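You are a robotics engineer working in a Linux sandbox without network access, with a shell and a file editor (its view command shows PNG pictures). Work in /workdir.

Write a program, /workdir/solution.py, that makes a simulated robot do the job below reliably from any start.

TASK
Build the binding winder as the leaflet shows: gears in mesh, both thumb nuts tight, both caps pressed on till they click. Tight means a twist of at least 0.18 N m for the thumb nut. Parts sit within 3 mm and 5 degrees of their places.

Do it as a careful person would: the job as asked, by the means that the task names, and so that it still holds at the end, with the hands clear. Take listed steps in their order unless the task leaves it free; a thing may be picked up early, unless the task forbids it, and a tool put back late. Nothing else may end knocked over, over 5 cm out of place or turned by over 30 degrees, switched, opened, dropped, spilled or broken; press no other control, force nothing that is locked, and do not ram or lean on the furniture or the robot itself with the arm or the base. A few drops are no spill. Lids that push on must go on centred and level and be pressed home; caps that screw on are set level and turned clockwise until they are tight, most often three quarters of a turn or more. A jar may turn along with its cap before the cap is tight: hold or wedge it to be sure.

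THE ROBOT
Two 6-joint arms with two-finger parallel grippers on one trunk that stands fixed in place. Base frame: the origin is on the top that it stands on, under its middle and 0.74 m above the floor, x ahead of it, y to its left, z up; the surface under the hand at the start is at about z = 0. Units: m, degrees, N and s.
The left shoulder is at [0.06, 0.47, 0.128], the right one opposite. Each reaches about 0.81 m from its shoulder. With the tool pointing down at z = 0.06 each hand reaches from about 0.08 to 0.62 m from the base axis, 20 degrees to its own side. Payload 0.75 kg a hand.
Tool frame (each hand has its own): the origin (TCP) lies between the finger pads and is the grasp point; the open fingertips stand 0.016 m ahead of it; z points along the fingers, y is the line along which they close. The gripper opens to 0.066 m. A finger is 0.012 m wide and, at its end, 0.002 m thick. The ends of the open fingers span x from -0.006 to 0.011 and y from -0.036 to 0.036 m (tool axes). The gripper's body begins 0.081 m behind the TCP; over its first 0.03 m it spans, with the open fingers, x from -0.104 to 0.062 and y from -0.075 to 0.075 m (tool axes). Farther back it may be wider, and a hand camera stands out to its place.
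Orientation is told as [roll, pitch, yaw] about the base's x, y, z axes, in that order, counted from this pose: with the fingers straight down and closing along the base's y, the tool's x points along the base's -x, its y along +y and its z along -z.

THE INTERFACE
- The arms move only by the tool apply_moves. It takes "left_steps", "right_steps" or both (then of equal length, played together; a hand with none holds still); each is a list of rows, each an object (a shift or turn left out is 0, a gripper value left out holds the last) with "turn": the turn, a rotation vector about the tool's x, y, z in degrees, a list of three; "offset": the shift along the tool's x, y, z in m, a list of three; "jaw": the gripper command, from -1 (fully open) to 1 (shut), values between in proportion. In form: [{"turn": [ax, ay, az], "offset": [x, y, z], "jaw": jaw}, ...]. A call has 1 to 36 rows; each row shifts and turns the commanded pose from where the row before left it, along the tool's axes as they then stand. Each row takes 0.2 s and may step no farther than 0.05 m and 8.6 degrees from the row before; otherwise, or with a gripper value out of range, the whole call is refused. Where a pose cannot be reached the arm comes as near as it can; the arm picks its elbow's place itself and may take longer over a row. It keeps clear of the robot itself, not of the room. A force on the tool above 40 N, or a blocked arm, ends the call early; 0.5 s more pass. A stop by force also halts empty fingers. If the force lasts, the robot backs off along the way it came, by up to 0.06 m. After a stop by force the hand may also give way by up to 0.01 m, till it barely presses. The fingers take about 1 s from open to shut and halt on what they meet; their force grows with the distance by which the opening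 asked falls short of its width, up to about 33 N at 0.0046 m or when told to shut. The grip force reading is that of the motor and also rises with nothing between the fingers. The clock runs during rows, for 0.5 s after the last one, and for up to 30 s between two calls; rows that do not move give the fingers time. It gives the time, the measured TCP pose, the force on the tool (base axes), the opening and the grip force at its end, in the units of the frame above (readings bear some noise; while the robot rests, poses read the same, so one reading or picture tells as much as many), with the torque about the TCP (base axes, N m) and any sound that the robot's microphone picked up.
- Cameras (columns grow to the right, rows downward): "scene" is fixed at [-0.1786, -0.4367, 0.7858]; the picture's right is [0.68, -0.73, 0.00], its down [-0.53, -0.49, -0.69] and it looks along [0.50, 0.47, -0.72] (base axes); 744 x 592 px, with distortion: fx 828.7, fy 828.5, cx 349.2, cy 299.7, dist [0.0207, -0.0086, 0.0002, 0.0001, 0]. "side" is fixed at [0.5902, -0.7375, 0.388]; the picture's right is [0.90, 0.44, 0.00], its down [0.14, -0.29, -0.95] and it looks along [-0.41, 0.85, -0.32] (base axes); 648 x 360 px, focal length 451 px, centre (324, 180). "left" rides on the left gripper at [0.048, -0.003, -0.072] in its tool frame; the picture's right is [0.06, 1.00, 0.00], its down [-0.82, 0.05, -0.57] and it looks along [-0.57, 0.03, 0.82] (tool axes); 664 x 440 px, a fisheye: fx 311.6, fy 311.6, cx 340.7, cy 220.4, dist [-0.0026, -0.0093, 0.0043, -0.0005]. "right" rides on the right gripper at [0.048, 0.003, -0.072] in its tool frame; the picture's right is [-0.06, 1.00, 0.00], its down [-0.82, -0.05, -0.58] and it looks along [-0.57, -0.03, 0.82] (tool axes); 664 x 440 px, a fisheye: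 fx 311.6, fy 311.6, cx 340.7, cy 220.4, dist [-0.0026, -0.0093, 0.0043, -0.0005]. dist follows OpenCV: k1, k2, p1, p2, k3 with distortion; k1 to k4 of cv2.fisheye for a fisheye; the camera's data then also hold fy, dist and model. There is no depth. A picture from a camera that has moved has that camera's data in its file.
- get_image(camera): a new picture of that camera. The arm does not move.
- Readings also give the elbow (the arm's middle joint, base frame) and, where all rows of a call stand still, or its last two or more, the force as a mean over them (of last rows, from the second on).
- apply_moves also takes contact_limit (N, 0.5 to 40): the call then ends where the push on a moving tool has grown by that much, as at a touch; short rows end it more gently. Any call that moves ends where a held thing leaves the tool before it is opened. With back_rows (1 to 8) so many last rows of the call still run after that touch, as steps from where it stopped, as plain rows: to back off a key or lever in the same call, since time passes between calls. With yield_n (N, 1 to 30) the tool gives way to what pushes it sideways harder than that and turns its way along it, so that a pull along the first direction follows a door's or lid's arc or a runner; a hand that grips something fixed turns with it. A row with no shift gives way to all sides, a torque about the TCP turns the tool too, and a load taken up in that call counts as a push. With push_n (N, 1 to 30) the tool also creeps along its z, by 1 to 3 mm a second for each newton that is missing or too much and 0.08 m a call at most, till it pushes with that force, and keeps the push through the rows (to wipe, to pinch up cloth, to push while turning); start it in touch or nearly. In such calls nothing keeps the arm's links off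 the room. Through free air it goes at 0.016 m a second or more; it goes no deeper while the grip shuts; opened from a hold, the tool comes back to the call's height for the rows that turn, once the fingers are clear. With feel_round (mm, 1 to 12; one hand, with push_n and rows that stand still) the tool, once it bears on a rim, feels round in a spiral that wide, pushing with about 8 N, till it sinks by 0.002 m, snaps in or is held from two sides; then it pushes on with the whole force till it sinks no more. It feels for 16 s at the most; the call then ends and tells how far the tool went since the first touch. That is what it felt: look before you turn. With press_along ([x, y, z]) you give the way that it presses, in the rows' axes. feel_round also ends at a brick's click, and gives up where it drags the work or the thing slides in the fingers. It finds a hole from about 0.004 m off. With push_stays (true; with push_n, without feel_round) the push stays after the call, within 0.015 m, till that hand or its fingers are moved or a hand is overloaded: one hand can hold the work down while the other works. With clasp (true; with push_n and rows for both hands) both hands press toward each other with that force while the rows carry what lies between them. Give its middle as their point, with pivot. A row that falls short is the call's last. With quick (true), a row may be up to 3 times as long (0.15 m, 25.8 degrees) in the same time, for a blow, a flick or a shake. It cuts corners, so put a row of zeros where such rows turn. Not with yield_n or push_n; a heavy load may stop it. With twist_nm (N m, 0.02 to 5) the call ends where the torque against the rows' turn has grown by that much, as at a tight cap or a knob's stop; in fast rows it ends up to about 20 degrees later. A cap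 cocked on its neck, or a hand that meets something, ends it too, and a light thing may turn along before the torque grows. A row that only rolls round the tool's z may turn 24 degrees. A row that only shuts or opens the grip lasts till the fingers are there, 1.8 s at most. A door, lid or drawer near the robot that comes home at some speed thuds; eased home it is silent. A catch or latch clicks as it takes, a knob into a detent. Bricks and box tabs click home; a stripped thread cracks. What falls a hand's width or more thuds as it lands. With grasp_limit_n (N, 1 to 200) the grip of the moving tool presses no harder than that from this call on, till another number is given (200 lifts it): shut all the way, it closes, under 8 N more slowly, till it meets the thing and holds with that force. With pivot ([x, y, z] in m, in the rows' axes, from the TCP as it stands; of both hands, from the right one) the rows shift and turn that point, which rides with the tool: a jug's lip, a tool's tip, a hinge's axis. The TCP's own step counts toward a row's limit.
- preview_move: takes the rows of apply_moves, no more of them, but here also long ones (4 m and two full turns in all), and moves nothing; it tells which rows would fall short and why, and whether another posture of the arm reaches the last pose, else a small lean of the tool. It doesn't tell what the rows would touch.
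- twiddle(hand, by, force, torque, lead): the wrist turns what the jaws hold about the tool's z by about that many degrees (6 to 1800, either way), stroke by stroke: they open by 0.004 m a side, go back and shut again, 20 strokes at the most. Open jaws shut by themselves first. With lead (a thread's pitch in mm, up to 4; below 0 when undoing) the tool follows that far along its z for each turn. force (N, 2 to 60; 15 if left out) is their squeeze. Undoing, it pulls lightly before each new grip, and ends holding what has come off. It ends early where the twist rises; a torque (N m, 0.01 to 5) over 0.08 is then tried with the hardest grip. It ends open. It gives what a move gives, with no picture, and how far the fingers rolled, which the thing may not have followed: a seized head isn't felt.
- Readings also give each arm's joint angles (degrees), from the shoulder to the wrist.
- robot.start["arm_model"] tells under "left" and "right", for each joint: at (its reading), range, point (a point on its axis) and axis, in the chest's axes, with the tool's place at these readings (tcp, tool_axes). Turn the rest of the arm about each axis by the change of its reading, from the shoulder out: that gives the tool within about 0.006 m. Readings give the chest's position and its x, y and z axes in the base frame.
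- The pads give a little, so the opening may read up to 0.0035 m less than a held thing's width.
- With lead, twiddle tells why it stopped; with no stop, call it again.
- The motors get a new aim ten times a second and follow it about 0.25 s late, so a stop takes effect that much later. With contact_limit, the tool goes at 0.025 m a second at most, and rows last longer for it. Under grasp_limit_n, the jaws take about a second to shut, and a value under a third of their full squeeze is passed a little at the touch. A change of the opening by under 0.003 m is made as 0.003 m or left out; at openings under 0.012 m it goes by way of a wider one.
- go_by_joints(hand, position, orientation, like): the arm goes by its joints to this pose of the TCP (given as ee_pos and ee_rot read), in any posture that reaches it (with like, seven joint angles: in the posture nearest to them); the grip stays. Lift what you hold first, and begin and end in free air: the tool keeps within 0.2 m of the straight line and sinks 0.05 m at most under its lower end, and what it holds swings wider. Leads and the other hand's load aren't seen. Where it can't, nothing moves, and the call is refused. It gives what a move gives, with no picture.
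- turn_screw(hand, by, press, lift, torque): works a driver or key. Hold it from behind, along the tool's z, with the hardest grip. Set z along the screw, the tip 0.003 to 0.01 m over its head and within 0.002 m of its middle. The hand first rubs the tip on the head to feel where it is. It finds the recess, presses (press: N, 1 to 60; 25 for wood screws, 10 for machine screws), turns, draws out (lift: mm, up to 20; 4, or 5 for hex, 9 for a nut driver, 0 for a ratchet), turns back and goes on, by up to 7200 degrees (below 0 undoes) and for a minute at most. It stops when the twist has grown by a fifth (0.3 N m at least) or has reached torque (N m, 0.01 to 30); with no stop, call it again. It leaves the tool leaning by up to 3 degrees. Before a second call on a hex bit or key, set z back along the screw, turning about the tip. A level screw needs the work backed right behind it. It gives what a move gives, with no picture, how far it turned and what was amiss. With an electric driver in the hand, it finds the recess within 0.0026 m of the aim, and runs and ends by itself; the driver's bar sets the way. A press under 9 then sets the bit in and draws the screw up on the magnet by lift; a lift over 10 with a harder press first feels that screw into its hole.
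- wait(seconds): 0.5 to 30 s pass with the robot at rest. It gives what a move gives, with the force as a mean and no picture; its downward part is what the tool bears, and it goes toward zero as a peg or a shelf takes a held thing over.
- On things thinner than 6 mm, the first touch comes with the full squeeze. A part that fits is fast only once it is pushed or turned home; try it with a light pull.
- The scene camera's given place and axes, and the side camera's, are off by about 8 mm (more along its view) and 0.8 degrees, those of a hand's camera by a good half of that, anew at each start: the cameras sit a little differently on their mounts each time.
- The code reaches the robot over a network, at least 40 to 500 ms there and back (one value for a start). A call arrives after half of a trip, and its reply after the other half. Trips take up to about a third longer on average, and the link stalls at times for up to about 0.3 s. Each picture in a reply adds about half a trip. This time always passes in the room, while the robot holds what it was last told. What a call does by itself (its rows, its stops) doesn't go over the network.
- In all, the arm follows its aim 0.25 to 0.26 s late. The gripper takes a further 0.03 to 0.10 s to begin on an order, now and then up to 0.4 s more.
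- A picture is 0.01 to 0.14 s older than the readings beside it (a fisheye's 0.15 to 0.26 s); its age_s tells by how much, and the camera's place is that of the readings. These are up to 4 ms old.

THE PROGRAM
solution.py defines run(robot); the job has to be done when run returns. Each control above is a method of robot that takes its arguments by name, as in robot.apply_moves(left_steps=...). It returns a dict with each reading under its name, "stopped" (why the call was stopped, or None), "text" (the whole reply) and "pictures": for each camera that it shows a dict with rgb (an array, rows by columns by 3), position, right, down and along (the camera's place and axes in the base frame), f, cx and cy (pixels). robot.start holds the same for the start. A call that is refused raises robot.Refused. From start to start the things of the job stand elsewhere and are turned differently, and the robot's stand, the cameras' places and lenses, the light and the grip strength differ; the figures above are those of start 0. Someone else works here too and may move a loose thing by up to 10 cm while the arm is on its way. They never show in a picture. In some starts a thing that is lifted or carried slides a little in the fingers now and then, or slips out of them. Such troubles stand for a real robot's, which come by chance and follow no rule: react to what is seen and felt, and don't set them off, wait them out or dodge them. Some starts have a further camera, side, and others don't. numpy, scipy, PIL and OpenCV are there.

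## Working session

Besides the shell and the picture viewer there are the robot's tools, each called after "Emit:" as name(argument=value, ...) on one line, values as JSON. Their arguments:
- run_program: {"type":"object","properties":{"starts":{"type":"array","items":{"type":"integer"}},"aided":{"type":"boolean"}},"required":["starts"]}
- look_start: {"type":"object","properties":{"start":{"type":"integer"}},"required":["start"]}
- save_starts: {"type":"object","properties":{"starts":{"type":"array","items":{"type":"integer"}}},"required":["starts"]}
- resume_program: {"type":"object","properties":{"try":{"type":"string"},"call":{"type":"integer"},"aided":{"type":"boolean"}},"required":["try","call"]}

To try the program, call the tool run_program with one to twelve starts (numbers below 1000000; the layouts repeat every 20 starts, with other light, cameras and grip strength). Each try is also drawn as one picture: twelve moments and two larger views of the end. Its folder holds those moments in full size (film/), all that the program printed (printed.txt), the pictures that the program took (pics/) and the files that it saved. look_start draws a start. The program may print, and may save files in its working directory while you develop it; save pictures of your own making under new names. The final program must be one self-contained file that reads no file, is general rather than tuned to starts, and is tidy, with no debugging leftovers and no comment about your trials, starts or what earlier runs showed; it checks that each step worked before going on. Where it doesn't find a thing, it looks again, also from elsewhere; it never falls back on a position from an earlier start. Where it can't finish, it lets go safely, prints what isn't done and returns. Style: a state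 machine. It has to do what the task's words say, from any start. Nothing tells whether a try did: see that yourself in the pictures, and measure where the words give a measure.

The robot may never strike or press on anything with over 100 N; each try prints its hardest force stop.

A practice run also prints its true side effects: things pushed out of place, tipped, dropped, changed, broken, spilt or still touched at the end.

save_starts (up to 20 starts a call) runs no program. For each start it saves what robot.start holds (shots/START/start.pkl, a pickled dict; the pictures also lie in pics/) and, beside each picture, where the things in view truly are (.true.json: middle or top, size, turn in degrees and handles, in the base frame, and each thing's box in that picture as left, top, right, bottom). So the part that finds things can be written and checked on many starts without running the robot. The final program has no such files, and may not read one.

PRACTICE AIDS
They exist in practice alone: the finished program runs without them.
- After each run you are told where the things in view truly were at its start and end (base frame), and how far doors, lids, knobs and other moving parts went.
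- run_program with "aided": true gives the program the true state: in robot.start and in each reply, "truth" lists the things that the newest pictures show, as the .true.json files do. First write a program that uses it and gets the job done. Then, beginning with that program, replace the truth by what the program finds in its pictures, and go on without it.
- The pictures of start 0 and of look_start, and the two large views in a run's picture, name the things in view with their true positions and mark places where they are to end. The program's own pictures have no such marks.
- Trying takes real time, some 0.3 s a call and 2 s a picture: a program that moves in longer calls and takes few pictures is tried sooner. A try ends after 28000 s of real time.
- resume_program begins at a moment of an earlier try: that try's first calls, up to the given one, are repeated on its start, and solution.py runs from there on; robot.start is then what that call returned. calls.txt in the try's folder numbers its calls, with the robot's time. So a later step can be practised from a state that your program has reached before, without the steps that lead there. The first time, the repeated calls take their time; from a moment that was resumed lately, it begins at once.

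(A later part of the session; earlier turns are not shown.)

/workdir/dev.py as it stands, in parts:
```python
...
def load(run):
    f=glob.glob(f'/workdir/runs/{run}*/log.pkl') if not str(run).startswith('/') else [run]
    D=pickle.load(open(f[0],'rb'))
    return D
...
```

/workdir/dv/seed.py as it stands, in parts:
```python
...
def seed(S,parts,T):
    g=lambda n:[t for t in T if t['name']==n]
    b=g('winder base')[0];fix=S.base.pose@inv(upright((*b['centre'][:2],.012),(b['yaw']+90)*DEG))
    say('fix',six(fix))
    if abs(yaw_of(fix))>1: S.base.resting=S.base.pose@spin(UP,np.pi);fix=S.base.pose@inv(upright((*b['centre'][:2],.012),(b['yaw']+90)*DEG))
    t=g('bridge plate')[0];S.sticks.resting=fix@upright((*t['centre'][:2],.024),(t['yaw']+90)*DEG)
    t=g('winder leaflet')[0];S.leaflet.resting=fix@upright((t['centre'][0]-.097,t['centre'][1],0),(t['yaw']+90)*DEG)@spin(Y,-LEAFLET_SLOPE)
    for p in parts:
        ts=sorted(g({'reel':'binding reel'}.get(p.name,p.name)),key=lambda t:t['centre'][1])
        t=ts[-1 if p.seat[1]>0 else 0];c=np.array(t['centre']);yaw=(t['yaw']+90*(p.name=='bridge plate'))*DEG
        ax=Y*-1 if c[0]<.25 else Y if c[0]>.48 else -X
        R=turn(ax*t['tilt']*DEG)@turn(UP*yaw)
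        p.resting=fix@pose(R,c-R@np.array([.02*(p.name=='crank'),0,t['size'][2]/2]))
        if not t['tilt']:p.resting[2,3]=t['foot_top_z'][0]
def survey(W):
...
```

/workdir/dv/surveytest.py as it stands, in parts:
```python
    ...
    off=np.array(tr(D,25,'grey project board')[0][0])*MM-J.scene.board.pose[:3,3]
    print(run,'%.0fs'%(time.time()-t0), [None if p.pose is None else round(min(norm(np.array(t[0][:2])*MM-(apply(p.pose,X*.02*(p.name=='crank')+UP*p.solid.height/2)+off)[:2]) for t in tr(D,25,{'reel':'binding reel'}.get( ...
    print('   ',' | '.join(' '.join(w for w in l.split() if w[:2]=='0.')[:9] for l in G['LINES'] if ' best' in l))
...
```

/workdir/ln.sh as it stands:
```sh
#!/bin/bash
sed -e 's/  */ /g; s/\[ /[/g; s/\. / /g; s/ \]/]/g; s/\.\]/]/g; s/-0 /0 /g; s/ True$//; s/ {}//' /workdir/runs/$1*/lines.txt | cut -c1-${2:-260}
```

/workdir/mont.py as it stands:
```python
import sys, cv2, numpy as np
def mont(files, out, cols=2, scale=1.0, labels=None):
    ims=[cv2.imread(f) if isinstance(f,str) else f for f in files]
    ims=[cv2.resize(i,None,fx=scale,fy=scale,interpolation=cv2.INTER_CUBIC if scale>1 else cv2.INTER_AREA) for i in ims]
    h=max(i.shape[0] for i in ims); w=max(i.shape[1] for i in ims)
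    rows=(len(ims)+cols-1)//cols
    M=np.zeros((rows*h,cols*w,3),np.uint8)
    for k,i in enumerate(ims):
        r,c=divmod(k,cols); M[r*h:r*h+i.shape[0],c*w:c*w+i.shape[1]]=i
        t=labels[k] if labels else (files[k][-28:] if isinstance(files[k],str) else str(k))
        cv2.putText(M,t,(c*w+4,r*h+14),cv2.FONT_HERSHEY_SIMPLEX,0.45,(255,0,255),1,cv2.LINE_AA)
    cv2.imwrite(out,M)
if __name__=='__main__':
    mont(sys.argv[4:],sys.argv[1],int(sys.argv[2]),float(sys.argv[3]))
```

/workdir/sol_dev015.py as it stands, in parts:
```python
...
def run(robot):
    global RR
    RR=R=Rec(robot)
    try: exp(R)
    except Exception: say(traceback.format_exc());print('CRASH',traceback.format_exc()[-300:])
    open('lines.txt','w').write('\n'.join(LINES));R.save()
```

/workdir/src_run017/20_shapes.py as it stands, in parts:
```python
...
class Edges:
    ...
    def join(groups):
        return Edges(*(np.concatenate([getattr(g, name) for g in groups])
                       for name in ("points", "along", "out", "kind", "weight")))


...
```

```bash
cd /workdir; cat > t.py <<'E'
from dev import *
for k in eval(sys.argv[1]):
    D=load(f'017_start{k}');L=D['log']
    for i,(n,kw,r) in enumerate(L):
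        if kw.get('twist_nm',0)>0.16 or kw.get('twist_nm') and r['stopped']:
            s=[k[:-6] for k in kw if k.endswith('_steps')][0];y=r[s+'_ee_pos'][1]
            ya=[[t['yaw'] for t in L[j][2].get('truth') or [] if t['name']=='thumb nut' and t['centre'][2]>.05 and abs(t['centre'][1]-y)<.05] for j in (i-1,i,i+1)]
            print(k,i,s[0],kw['twist_nm'],'F',L[i-1][2][s+'_gripper_force'],'gap %.1f %.1f'%(L[i-1][2][s+'_finger_gap']*1e3,r[s+'_finger_gap']*1e3),r[s+'_wrist_force'],r[s+'_torque'][2],(r['stopped'] or '')[11:18],[int(a[0]) for a in ya if a],'q6 %.0f'%(r[s+'_joint angles'][6]-L[i-1][2][s+'_joint angles'][6]))
    del D,L
E
python3 t.py "(51,47,46,58)"; ./ln.sh 017_start51 120 | grep stroke
```

```text
51 222 r 0.15 F 21.1 gap 25.2 24.8 [-1.1, -1.6, -2.6] -0.15 row 20  [176, -83, -83] q6 265
51 231 r 0.25 F 20.6 gap 25.2 25.2 [-2.5, -2.6, -1.1] -0.03 row 32  [-83, -90, -91] q6 43
51 241 r 0.25 F 20.9 gap 25.2 25.2 [-2.9, -3.3, -0.4] -0.07 row 10  [-91, -91, -91] q6 10
51 333 l 0.15 F 20.8 gap 24.8 21.1 [1.6, 0.4, 0.3] -0.03 row 22  [145, -133, -133] q6 -305
51 341 l 0.25 F 21.1 gap 24.8 25.2 [-2.0, 3.2, 1.6] 0.21  [-133, -134, -134] q6 -49
51 349 l 0.25 F 20.8 gap 24.8 25.2 [-0.1, 0.9, 6.0] 0.22  [-134, -135, -135] q6 -48
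51 359 l 0.25 F 21.4 gap 24.8 25.2 [-1.1, 1.1, 5.0] 0.16  [-135, -137, -137] q6 -49
51 366 l 0.15 F 21.2 gap 25.2 24.4 [2.3, -4.0, 0.7] -0.23 row 3 ( [-137, -137, -137] q6 -7
51 380 l 0.23 F 21.1 gap 25.2 25.2 [0.0, -2.0, 6.4] 0.14  [-137, -138, -138] q6 -49
51 388 l 0.23 F 20.7 gap 25.2 25.2 [-2.2, 3.2, 3.2] 0.12  [-138, -139, -139] q6 -49
51 395 l 0.23 F 21.3 gap 25.2 25.2 [0.8, -1.6, 7.6] 0.15  [-139, -140, -140] q6 -49
51 402 l 0.15 F 21.0 gap 24.8 25.2 [0.9, -1.0, 0.7] -0.07 row 3 ( [-140, -139, -139] q6 -7
51 408 l 0.21 F 21.0 gap 25.2 25.2 [-0.9, 1.1, 1.6] -0.05 row 24  [-139, -140, -140] q6 -32
51 417 l 0.21 F 20.6 gap 25.2 25.2 [0.2, 2.1, 0.7] -0.14 row 20  [-140, -141, -141] q6 -26
47 221 r 0.15 F 26.0 gap 25.1 25.1 [-0.1, 0.8, -1.0] -0.22 row 21  [-115, -22, -22] q6 281
47 231 r 0.25 F 25.9 gap 24.8 24.6 [-2.9, -5.0, 0.9] 0.02 row 21  [-22, -23, -23] q6 27
47 242 r 0.25 F 26.4 gap 24.8 25.2 [-1.5, -3.8, 4.4] 0.2  [-23, -25, -25] q6 49
47 254 r 0.25 F 26.2 gap 24.8 25.1 [-2.0, -5.5, 3.6] 0.28  [-25, -26, -26] q6 48
47 348 l 0.15 F 25.4 gap 25.3 24.9 [-0.5, 0.6, 0.1] -0.23 row 20  [57, 165, 165] q6 -272
47 358 l 0.25 F 26.3 gap 25.1 25.1 [-2.2, 1.6, 0.6] -0.04 row 33  [165, 160, 160] q6 -46
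47 369 l 0.25 F 26.1 gap 24.8 25.1 [0.5, 1.6, 0.2] -0.22 row 19  [160, 159, 159] q6 -26
46 259 r 0.15 F 33.4 gap 25.0 25.0 [-1.5, -1.6, 0.9] -0.09 row 21  [94, -168, -168] q6 276
46 269 r 0.25 F 32.8 gap 24.8 24.3 [-2.4, -2.6, 0.3] 0.06 row 35  [-168, 177, 177] q6 46
46 277 r 0.25 F 33.0 gap 25.0 25.0 [-1.8, -2.3, 0.2] -0.01 row 23  [177, 176, 176] q6 30
46 375 l 0.15 F 33.0 gap 25.0 24.5 [-2.0, 2.8, -0.6] -0.19 row 21  [-84, 4, 4] q6 -282
46 384 l 0.25 F 32.7 gap 25.0 24.5 [-2.6, 2.9, 5.3] 0.16  [4, -1, -1] q6 -48
46 393 l 0.25 F 32.8 gap 25.0 25.0 [-0.4, 0.4, 0.8] -0.12 row 18  [-1, -2, -2] q6 -23
46 406 l 0.25 F 33.1 gap 25.0 25.0 [-0.5, 0.5, -0.7] -0.12 row 20  [-2, -3, -3] q6 -24
58 203 r 0.15 F 33.7 gap 24.6 24.6 [1.1, 2.6, -0.9] -0.13 row 20  [178, -83, -82] q6 265
58 210 r 0.25 F 33.1 gap 25.1 24.8 [-0.7, 0.8, 0.3] -0.18 row 27  [-82, -91, -91] q6 35
58 220 r 0.25 F 32.9 gap 24.8 25.1 [-3.4, -4.8, -0.5] -0.07 row 5 ( [-91, -92, -92] q6 4
58 312 l 0.15 F 33.0 gap 24.8 24.4 [-0.8, 1.4, -0.6] -0.26 row 21  [32, 119, 119] q6 -278
58 330 l 0.25 F 32.7 gap 24.6 24.8 [-1.8, 1.9, 0.2] 0.02 row 11  [119, 117, 116] q6 -13
58 345 l 0.25 F 32.7 gap 24.6 24.8 [-1.1, 1.4, 0.6] -0.02 row 12  [116, 115, 115] q6 -14
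174 stroke 319.7 -1.8 24.1 False [1.4 -0.2 6.4]
183 stroke 319.0 9.4 24.1 False [1.1 0.2 6.3]
190 stroke 318.6 0.3 25.2 False [1.2 -0.3 6.6]
197 stroke 319.5 10.4 25.2 False [1.3 -0.5 8.3]
205 stroke 319.4 6.6 25.2 False [0.9 0.1 6.6]
212 stroke 319.5 9.9 25.2 False [1.2 -0.2 6.7]
222 stroke 265.3 -14.9 24.8 True [1.7 0.5 6.4]
280 stroke -319.6 4.0 24.1 False [0.4 0 6.4]
294 stroke -318.9 5.6 25.2 False [0.4 1.2 7.4]
304 stroke -320.4 8.8 25.2 False [1.5 1 6.6]
311 stroke -319.7 0.7 25.2 False [1.6 0.9 6.4]
318 stroke -319.5 6.7 25.2 False [1.2 1.4 5.6]
325 stroke -319.8 -4.7 25.2 False [1.5 1.4 4.9]
333 stroke -305.2 -2.6 21.1 True [7.4 0.1 4.1]
366 stroke -7.5 -22.2 24.4 True [0.3 -4.6 7]
402 stroke -6.8 -6.4 25.2 True [0 -3.6 8.4]
```

```bash
cd /workdir; show(){ ./ln.sh 017_start$1 100 | awk -v p="== mount $2" 'index($0,p){f=1} /== check/{f=0} f' | grep -E "== mount|aimed|bear|gate|held|base" | sed 's/== mount/##/; s/^[0-9]* //; s/aimed/A/; s/ bear/b/; s/held.* p[0-9.]* /h/; s/gate [0-9.]* \[[-0-9.]* [-0-9.]* [-0-9.]* /g[/' | tr '\n' ' ' | sed 's/MISS /MISS\n/g; s/PASS /PASS\n/g' | cut -c1-220; echo; }; show 50 "thumb"; show 53 thumb; show 57 "crank cap"
```

```text
## thumb nut 288.0 base 0.75 110 [-0.2 0.6 1] h[0 0.2 -0] [-0.2 0 -0.1] h[0 0.2 -0] [0.1 0 -0.1] A [0 -0.2 -0.4 0.3 0.4 12.2] bear [-0.4 0.4 10.2] bear [-0.4 0.4 10.1] g[-0.4 0.2 10.1] MISS
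h[0 0.2 -0] [0 0 0] A [0.4 0 -0.2 0.3 0.3 13.5] bear [0.8 0.8 10.2] g[0.8 0.9 10.2] MISS
h[0 0.1 -0] [0 0 -0.1] A [0 0.2 -0.4 0.6 0.2 14] bear [1.2 0.6 10.2] bear [1.3 0.8 10.2] g[1.4 0.7 10.2] MISS
h[0 0.1 -0] [0 0 -0] A [0.5 -0.2 -0.6 -0.2 1 13.6] bear [-0.6 0.8 10.5] bear [-1.1 0.5 10.4] g[-1.1 0.5 10.4] MISS
h[0 0.1 -0] [0 0 0.1] A [-0.3 0 0 0.2 -0.5 12.9] bear [-0.7 -1.2 8.3] g[-0.7 -2 6.9] PASS
h[0 -0.1 0] [0 0.1 0] ## thumb nut 550.7 h[-0.1 0 -0] [0 0 -0.1] h[0.5 2.9 0] [0.6 0.2 -0.8] A [0 0.1 0.2 0.7 -0.3 11.5] bear [1 -0.1 10.2] bear [1 -0.1 10.3] g[1.1 -0.2 10.2] MISS
h[0 0.1 -0] [0 0 0.1] A [0.1 0 0.2 0.9 -0.3 11.5] bear [0.6 0.3 9.6] g[-0.6 0.7 6.5] PASS
h[0 -0.1 0] [0.3 0 -0.1] 

## thumb nut 364.2 base 0.70 125 [-0.2 -0.1 1.1] h[0 0.1 -0] [0 0 -0] base 0.78 111 [0.3 0.1 -1.6] h[0 0.1 -0] [0.1 -0.1 -0.1] A [0.2 -0.2 -0.1 0.1 0 13.5] bear [0.4 -0.2 10.4] bear [0.4 -0.3 10.4] g[0.4 -0.2 10.3] MISS
h[0 0.1 0] [0 0 -0] A [0.2 0.1 0.1 0.4 0.3 13.7] g[-0.5 0.2 6.8] PASS
h[0 0 -0] [0.2 0.1 -0.1] ## thumb nut 629.3 h[-1.8 -0.5 0.1] [-0.1 0.2 4.1] h[-0.1 0 0] [0.1 0 -0.1] A [0.1 -0.1 -0.4 -0.1 0.1 13.4] bear [0.6 -0.3 10] bear [0.8 -0.4 10] g[1 -0.4 10] MISS
h[-0.1 0 0] [0 0 -0.1] A [0 0.7 -0.5 0.9 -0.4 12.3] g[1.1 -0.5 10.1] MISS
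h[0 0 0] [0 0 -0] A [0 0.2 -0.1 1.1 0.2 11.6] bear [1 0.2 9.9] bear [1.1 0.1 10] g[1.2 0.2 9.9] MISS
h[0 0 0] [0 0 -0] A [-0.2 -0.4 0.3 0.3 0.2 12.8] g[0.6 0.1 9.9] MISS
h[0 0 0] [0.1 0 -0.1] A [0.4 0.1 0.1 0.3 -0.7 13] bear [0.3 -1.1 10] bear [0.4 -1 10] g[0.5 -1.1 9.9] MISS
h[0 0 0] [0 0 -0.1] A [0 -1 -0.9 0.7 0.2 13] g[-0.4 0.9 6.2] PASS
h[0 -0.1 -0] [0.2 -0.1 0] 

## crank cap 889.6 base 0.65 337 [0.3 -0.1 -0.7] h[0 0.1 0] [0 0 0] base 0.63 290 [0.2 -0.1 0.1] h[0 0 0] [0.1 0 -0] A [-0.3 0.4 0.2 -2.7 -0.7 8.2] g[-2.2 -0.3 8] MISS
base 0.61 303 [0 0.4 0.1] h[0 0.1 0] [0 0 0] A [1.5 0.7 -1.6 -1.1 -1.4 9] g[-1.3 -1.5 6.9] MISS
base 0.62 315 [0.2 -0.2 -0.1] h[0 0 0] [-0.1 -0.1 0] A [0.5 -0.4 -0.9 1.1 0.4 11.3] g[1.4 1.1 7.6] MISS
base 0.64 305 [0 0.1 0.1] h[-1.5 1.4 0.1] [0.5 0.3 -0.5] A [0.1 -0.1 -0.1 -0.4 0.7 9.4] bear [0.1 1.3 7.9] g[0.2 1.5 7.9] MISS
base 0.64 309 [0 0 0.1] h[0 0 0] [0.1 0 -0.1] A [-0.6 0.2 -0.5 0.8 -0.5 12.5] g[1.9 0.4 7.9] MISS
h[0 0 0] [-0.1 0.1 0.1] A [-0.1 0.1 -0.1 0.3 1.1 10.2] bear [0.2 1 7.9] bear [0.1 1 7.9] g[0.2 1.2 7.7] MISS
base 0.60 308 [0 -0.1 0.1] h[0 -0.1 -0] [0 -0.1 0.1] A [-0.7 1 -0.4 -1 1.1 11.4] g[-1 -0.1 4] PASS
```

```bash
cd /workdir; cat > t.py <<'E'
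from dev import *
import os
for f in sorted(glob.glob('runs/01[157]_*/log.pkl')):
    txt=open(f.replace('log.pkl','printed.txt')).read()
    if 'left the tool' not in txt and 'slipped' not in txt and 'shifted' not in txt: continue
    D=pickle.load(open(f,'rb'));L=D['log'];lines=open(f.replace('log.pkl','lines.txt')).read().split('\n')
    for i,(n,kw,r) in enumerate(L):
        if 'left the tool' in str(r.get('stopped')):
            s=[k[:-6] for k in kw if k.endswith('_steps')][0]
            st=[l for l in lines if ' == ' in l and int(l.split()[0])<i][-1];name=' '.join(st.split()[3:-1]);name={'reel':'binding reel'}.get(name,name)
            print(f[5:16],i,st,'rows',len(kw[s+'_steps']),r['stopped'][:18],r[s+'_ee_pos'],r.get('heard'),'F',L[i-1][2][s+'_gripper_force'])
            for j in (i-1,i,i+1,i+8):print('    ',j,[(t['centre'],t['yaw'],t['tilt'],t['foot_top_z']) for t in L[j][2].get('truth') or [] if t['name']==name])
    del D,L
E
python3 t.py; for d in runs/017_* runs/015_*; do echo ${d: -2} $(grep " held " $d/lines.txt | sed 's/.* p[0-9.]* //; s/[][]/ /g' | awk '{a=sqrt($1*$1+$2*$2+$3*$3);b=sqrt($4*$4+$5*$5+$6*$6); if(a>3.5||b>2.2) printf "(%.0f deg %.1f mm) ",a,b}'); done
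```

```text
46 (4 deg 1.4 mm) (446 deg 0.0 mm)
47 (1 deg 2.7 mm) (4 deg 0.5 mm) (4 deg 0.4 mm) (6 deg 0.9 mm)
48 (113 deg 0.0 mm) (3 deg 3.1 mm) (5 deg 1.3 mm) (6 deg 1.3 mm)
49
50 (0 deg 6.5 mm) (6 deg 0.5 mm)
51 (1 deg 2.9 mm) (5 deg 0.5 mm)
53 (5 deg 1.2 mm) (2 deg 4.1 mm) (7 deg 0.8 mm) (6 deg 1.8 mm) (7 deg 1.6 mm) (10 deg 0.6 mm)
54 (4 deg 3.1 mm) (7 deg 1.1 mm) (5 deg 0.9 mm)
55 (4 deg 2.4 mm) (4 deg 3.6 mm) (4 deg 1.3 mm) (5 deg 0.6 mm)
56 (0 deg 2.4 mm) (4 deg 0.9 mm)
57 (4 deg 0.4 mm)
58 (3 deg 3.1 mm) (4 deg 2.4 mm)
40 (5 deg 1.5 mm) (4 deg 0.6 mm) (4 deg 0.6 mm)
41 (3 deg 3.4 mm) (4 deg 0.2 mm) (4 deg 1.3 mm) (3 deg 2.3 mm) (4 deg 0.5 mm) (5 deg 0.4 mm)
43 (4 deg 1.4 mm) (8 deg 1.6 mm) (9 deg 1.0 mm) (9 deg 1.5 mm)
44 (4 deg 0.1 mm) (5 deg 1.4 mm) (4 deg 0.9 mm) (4 deg 2.9 mm) (7 deg 0.7 mm) (4 deg 1.9 mm)
45 (58 deg 0.0 mm) (1 deg 2.5 mm) (4 deg 1.0 mm) (4 deg 2.3 mm) (6 deg 0.5 mm)
48
50
52 (3 deg 2.8 mm) (4 deg 1.6 mm)Traceback (most recent call last):
  File "/workdir/t.py", line 11, in <module>
    print(f[5:16],i,st,'rows',len(kw[s+'_steps']),r['stopped'][:18],r[s+'_ee_pos'],r.get('heard'),'F',L[i-1][2][s+'_gripper_force'])
                                                                                                      ~~~~~~~~~^^^^^^^^^^^^^^^^^^^^
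KeyError: 'right_gripper_force'
```

View /workdir/runs/017_start46/film.png

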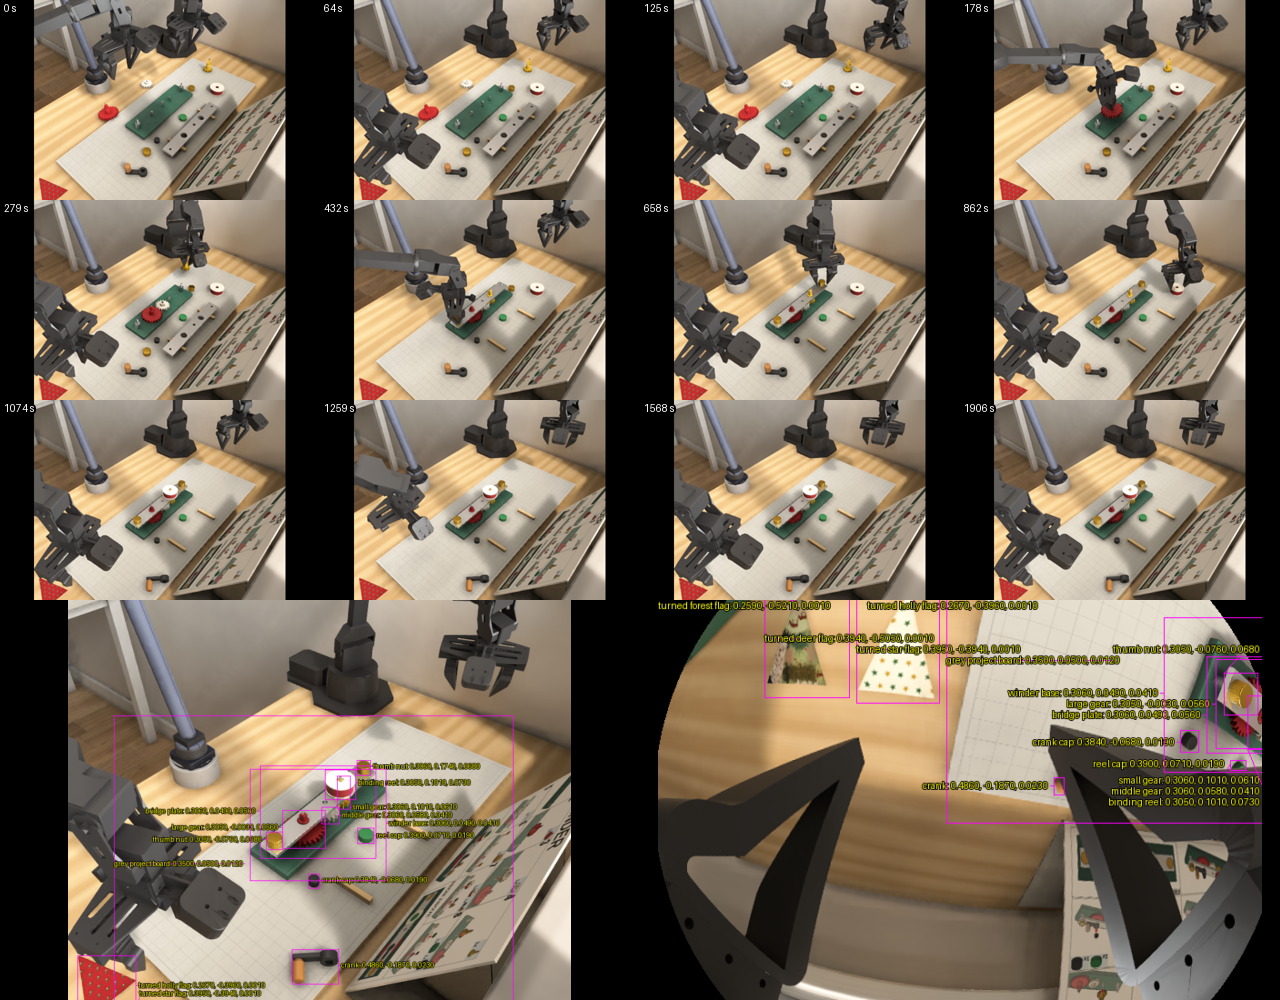

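```bash
cd /workdir; sed -i "s/,'F',L\[i-1\]\[2\]\[s+'_gripper_force'\])/,[L[j][2].get(s+'_ee_pos') for j in (i-2,)])/" t.py; python3 t.py; for k in 017_start46 017_start48 015_start45; do ./ln.sh $k 140 | grep -B7 -A3 "left the tool" | grep -v settle; echo; done
```

```text
011_start22 385 383 == mount thumb nut 532.2 rows 19 stopped in row 9 ( [0.4022, -0.1481, 0.1153] None [None]
     384 [([0.396, 0.183, 0.02], 164.0, 0, [0.012, 0.028]), ([0.403, -0.146, 0.031], 167.0, 0, [0.023, 0.039])]
     385 [([0.396, 0.183, 0.02], 164.0, 0, [0.012, 0.028]), ([0.402, -0.14, 0.02], 153.0, 0, [0.012, 0.028])]
     386 [([0.396, 0.183, 0.02], 164.0, 0, [0.012, 0.028]), ([0.402, -0.14, 0.02], 153.0, 0, [0.012, 0.028])]
     393 [([0.396, 0.183, 0.02], 164.0, 0, [0.012, 0.028]), ([0.402, -0.14, 0.02], 153.0, 0, [0.012, 0.028])]
015_start45 58 57 == mount middle gear 123.0 rows 34 stopped in row 2 ( [0.1728, 0.0398, 0.0484] None [[0.173, 0.0397, 0.0463]]
     57 [([0.164, 0.028, 0.026], -124.0, 14, [0.007, 0.045])]
     58 [([0.159, 0.026, 0.011], -131.0, 0, [0.0, 0.021])]
     59 [([0.159, 0.026, 0.011], -131.0, 0, [0.0, 0.021])]
     66 [([0.159, 0.026, 0.011], -131.0, 0, [0.0, 0.021])]
017_start46 446 445 == mount crank 912.1 rows 27 stopped in row 10  [0.4291, -0.1853, 0.1225] None [[0.43, -0.1847, 0.041]]
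     445 [([0.411, -0.198, 0.042], -144.0, 0, [0.021, 0.062])]
     446 [([0.486, -0.187, 0.023], -139.0, 90, [0.008, 0.039])]
     447 [([0.486, -0.187, 0.023], -139.0, 90, [0.008, 0.039])]
     454 [([0.486, -0.187, 0.023], -139.0, 90, [0.008, 0.039])]
017_start48 113 112 == mount bridge plate 197.1 rows 23 stopped in row 20  [0.305, 0.0507, 0.1298] None [[0.4435, 0.053, 0.0471]]
     112 [([0.442, 0.052, 0.031], -90.0, 1, [0.026, 0.036])]
     113 [([0.39, 0.049, 0.016], -90.0, 0, [0.012, 0.02])]
     114 [([0.39, 0.049, 0.016], -90.0, 0, [0.012, 0.02])]
     121 [([0.39, 0.049, 0.016], -90.0, 0, [0.012, 0.02])]
438 == pick crank 899.5
440 follow 0.84 1.0 141 [0 0 -0.2 0.1 -0.1 0]
442 follow 0.81 1.0 125 [0.2 0 0.2 0 0.1 -0.1]
443 grip 24.5
445 held 0.83 0.77 p1.0 [-0.4 -0.5 0.5] [-0.4 -0.5 -0.1]
445 == mount crank 912.1
446 TROUBLE the right hand was stopped: stopped in row 10 (right hand): the held thing left the tool; the commanded pose is now the measured
446 == recover crank 915.5
449 == search crank 919.9
451 candidate [510.9 -144.6 12.7] 22.2 0.60 0.49 0

107 follow 0.94 1.0 131 [0.1 0 -0.1 -0.1 0.2 -0.1]
109 follow 0.92 0.8 135 [-0.1 0 0 -0.1 0.1 0.1]
110 grip 39.8
112 held 0.89 0.83 p0.9 [-0.2 -0.3 -0] [-0.2 -1 -0.1]
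112 vote bridge plate [7.2 0.1]
112 == mount bridge plate 197.1
113 TROUBLE the left hand was stopped: stopped in row 20 (left hand): the held thing left the tool; the commanded pose is now the measured o
113 == recover bridge plate 202.6
116 == search bridge plate 205.7
118 candidate [390.2 49.9 12.1] 0.0 0.95 0.88 0

55 grip 18.4
57 held 0.83 0.77 p0.6 [0 -0.1 0] [0 -0.1 -0]
57 == mount middle gear 123.0
58 TROUBLE the left hand was stopped: stopped in row 2 (left hand): the held thing left the tool; the commanded pose is now the measured one
58 == recover middle gear 124.8
61 == search middle gear 128.1
68 candidate [167.2 23.7 5] 2.2 0.82 0.78 0
```

```bash
cd /workdir && wc -l src/*.py && cat build.sh
```

```text
   157 src/10_geometry.py
   188 src/20_shapes.py
   182 src/30_view.py
   100 src/40_parts.py
   114 src/50_kinematics.py
   245 src/55_arm.py
   225 src/60_scene.py
   158 src/65_kit.py
   197 src/67_search.py
   129 src/70_plan.py
   275 src/80_skills.py
   201 src/90_job.py
  2171 total
#!/bin/bash
# usage: build.sh [extra dev files...]
cd /workdir; cat src/*.py "$@" > solution.py; python3 -m py_compile solution.py && wc -l solution.py
```

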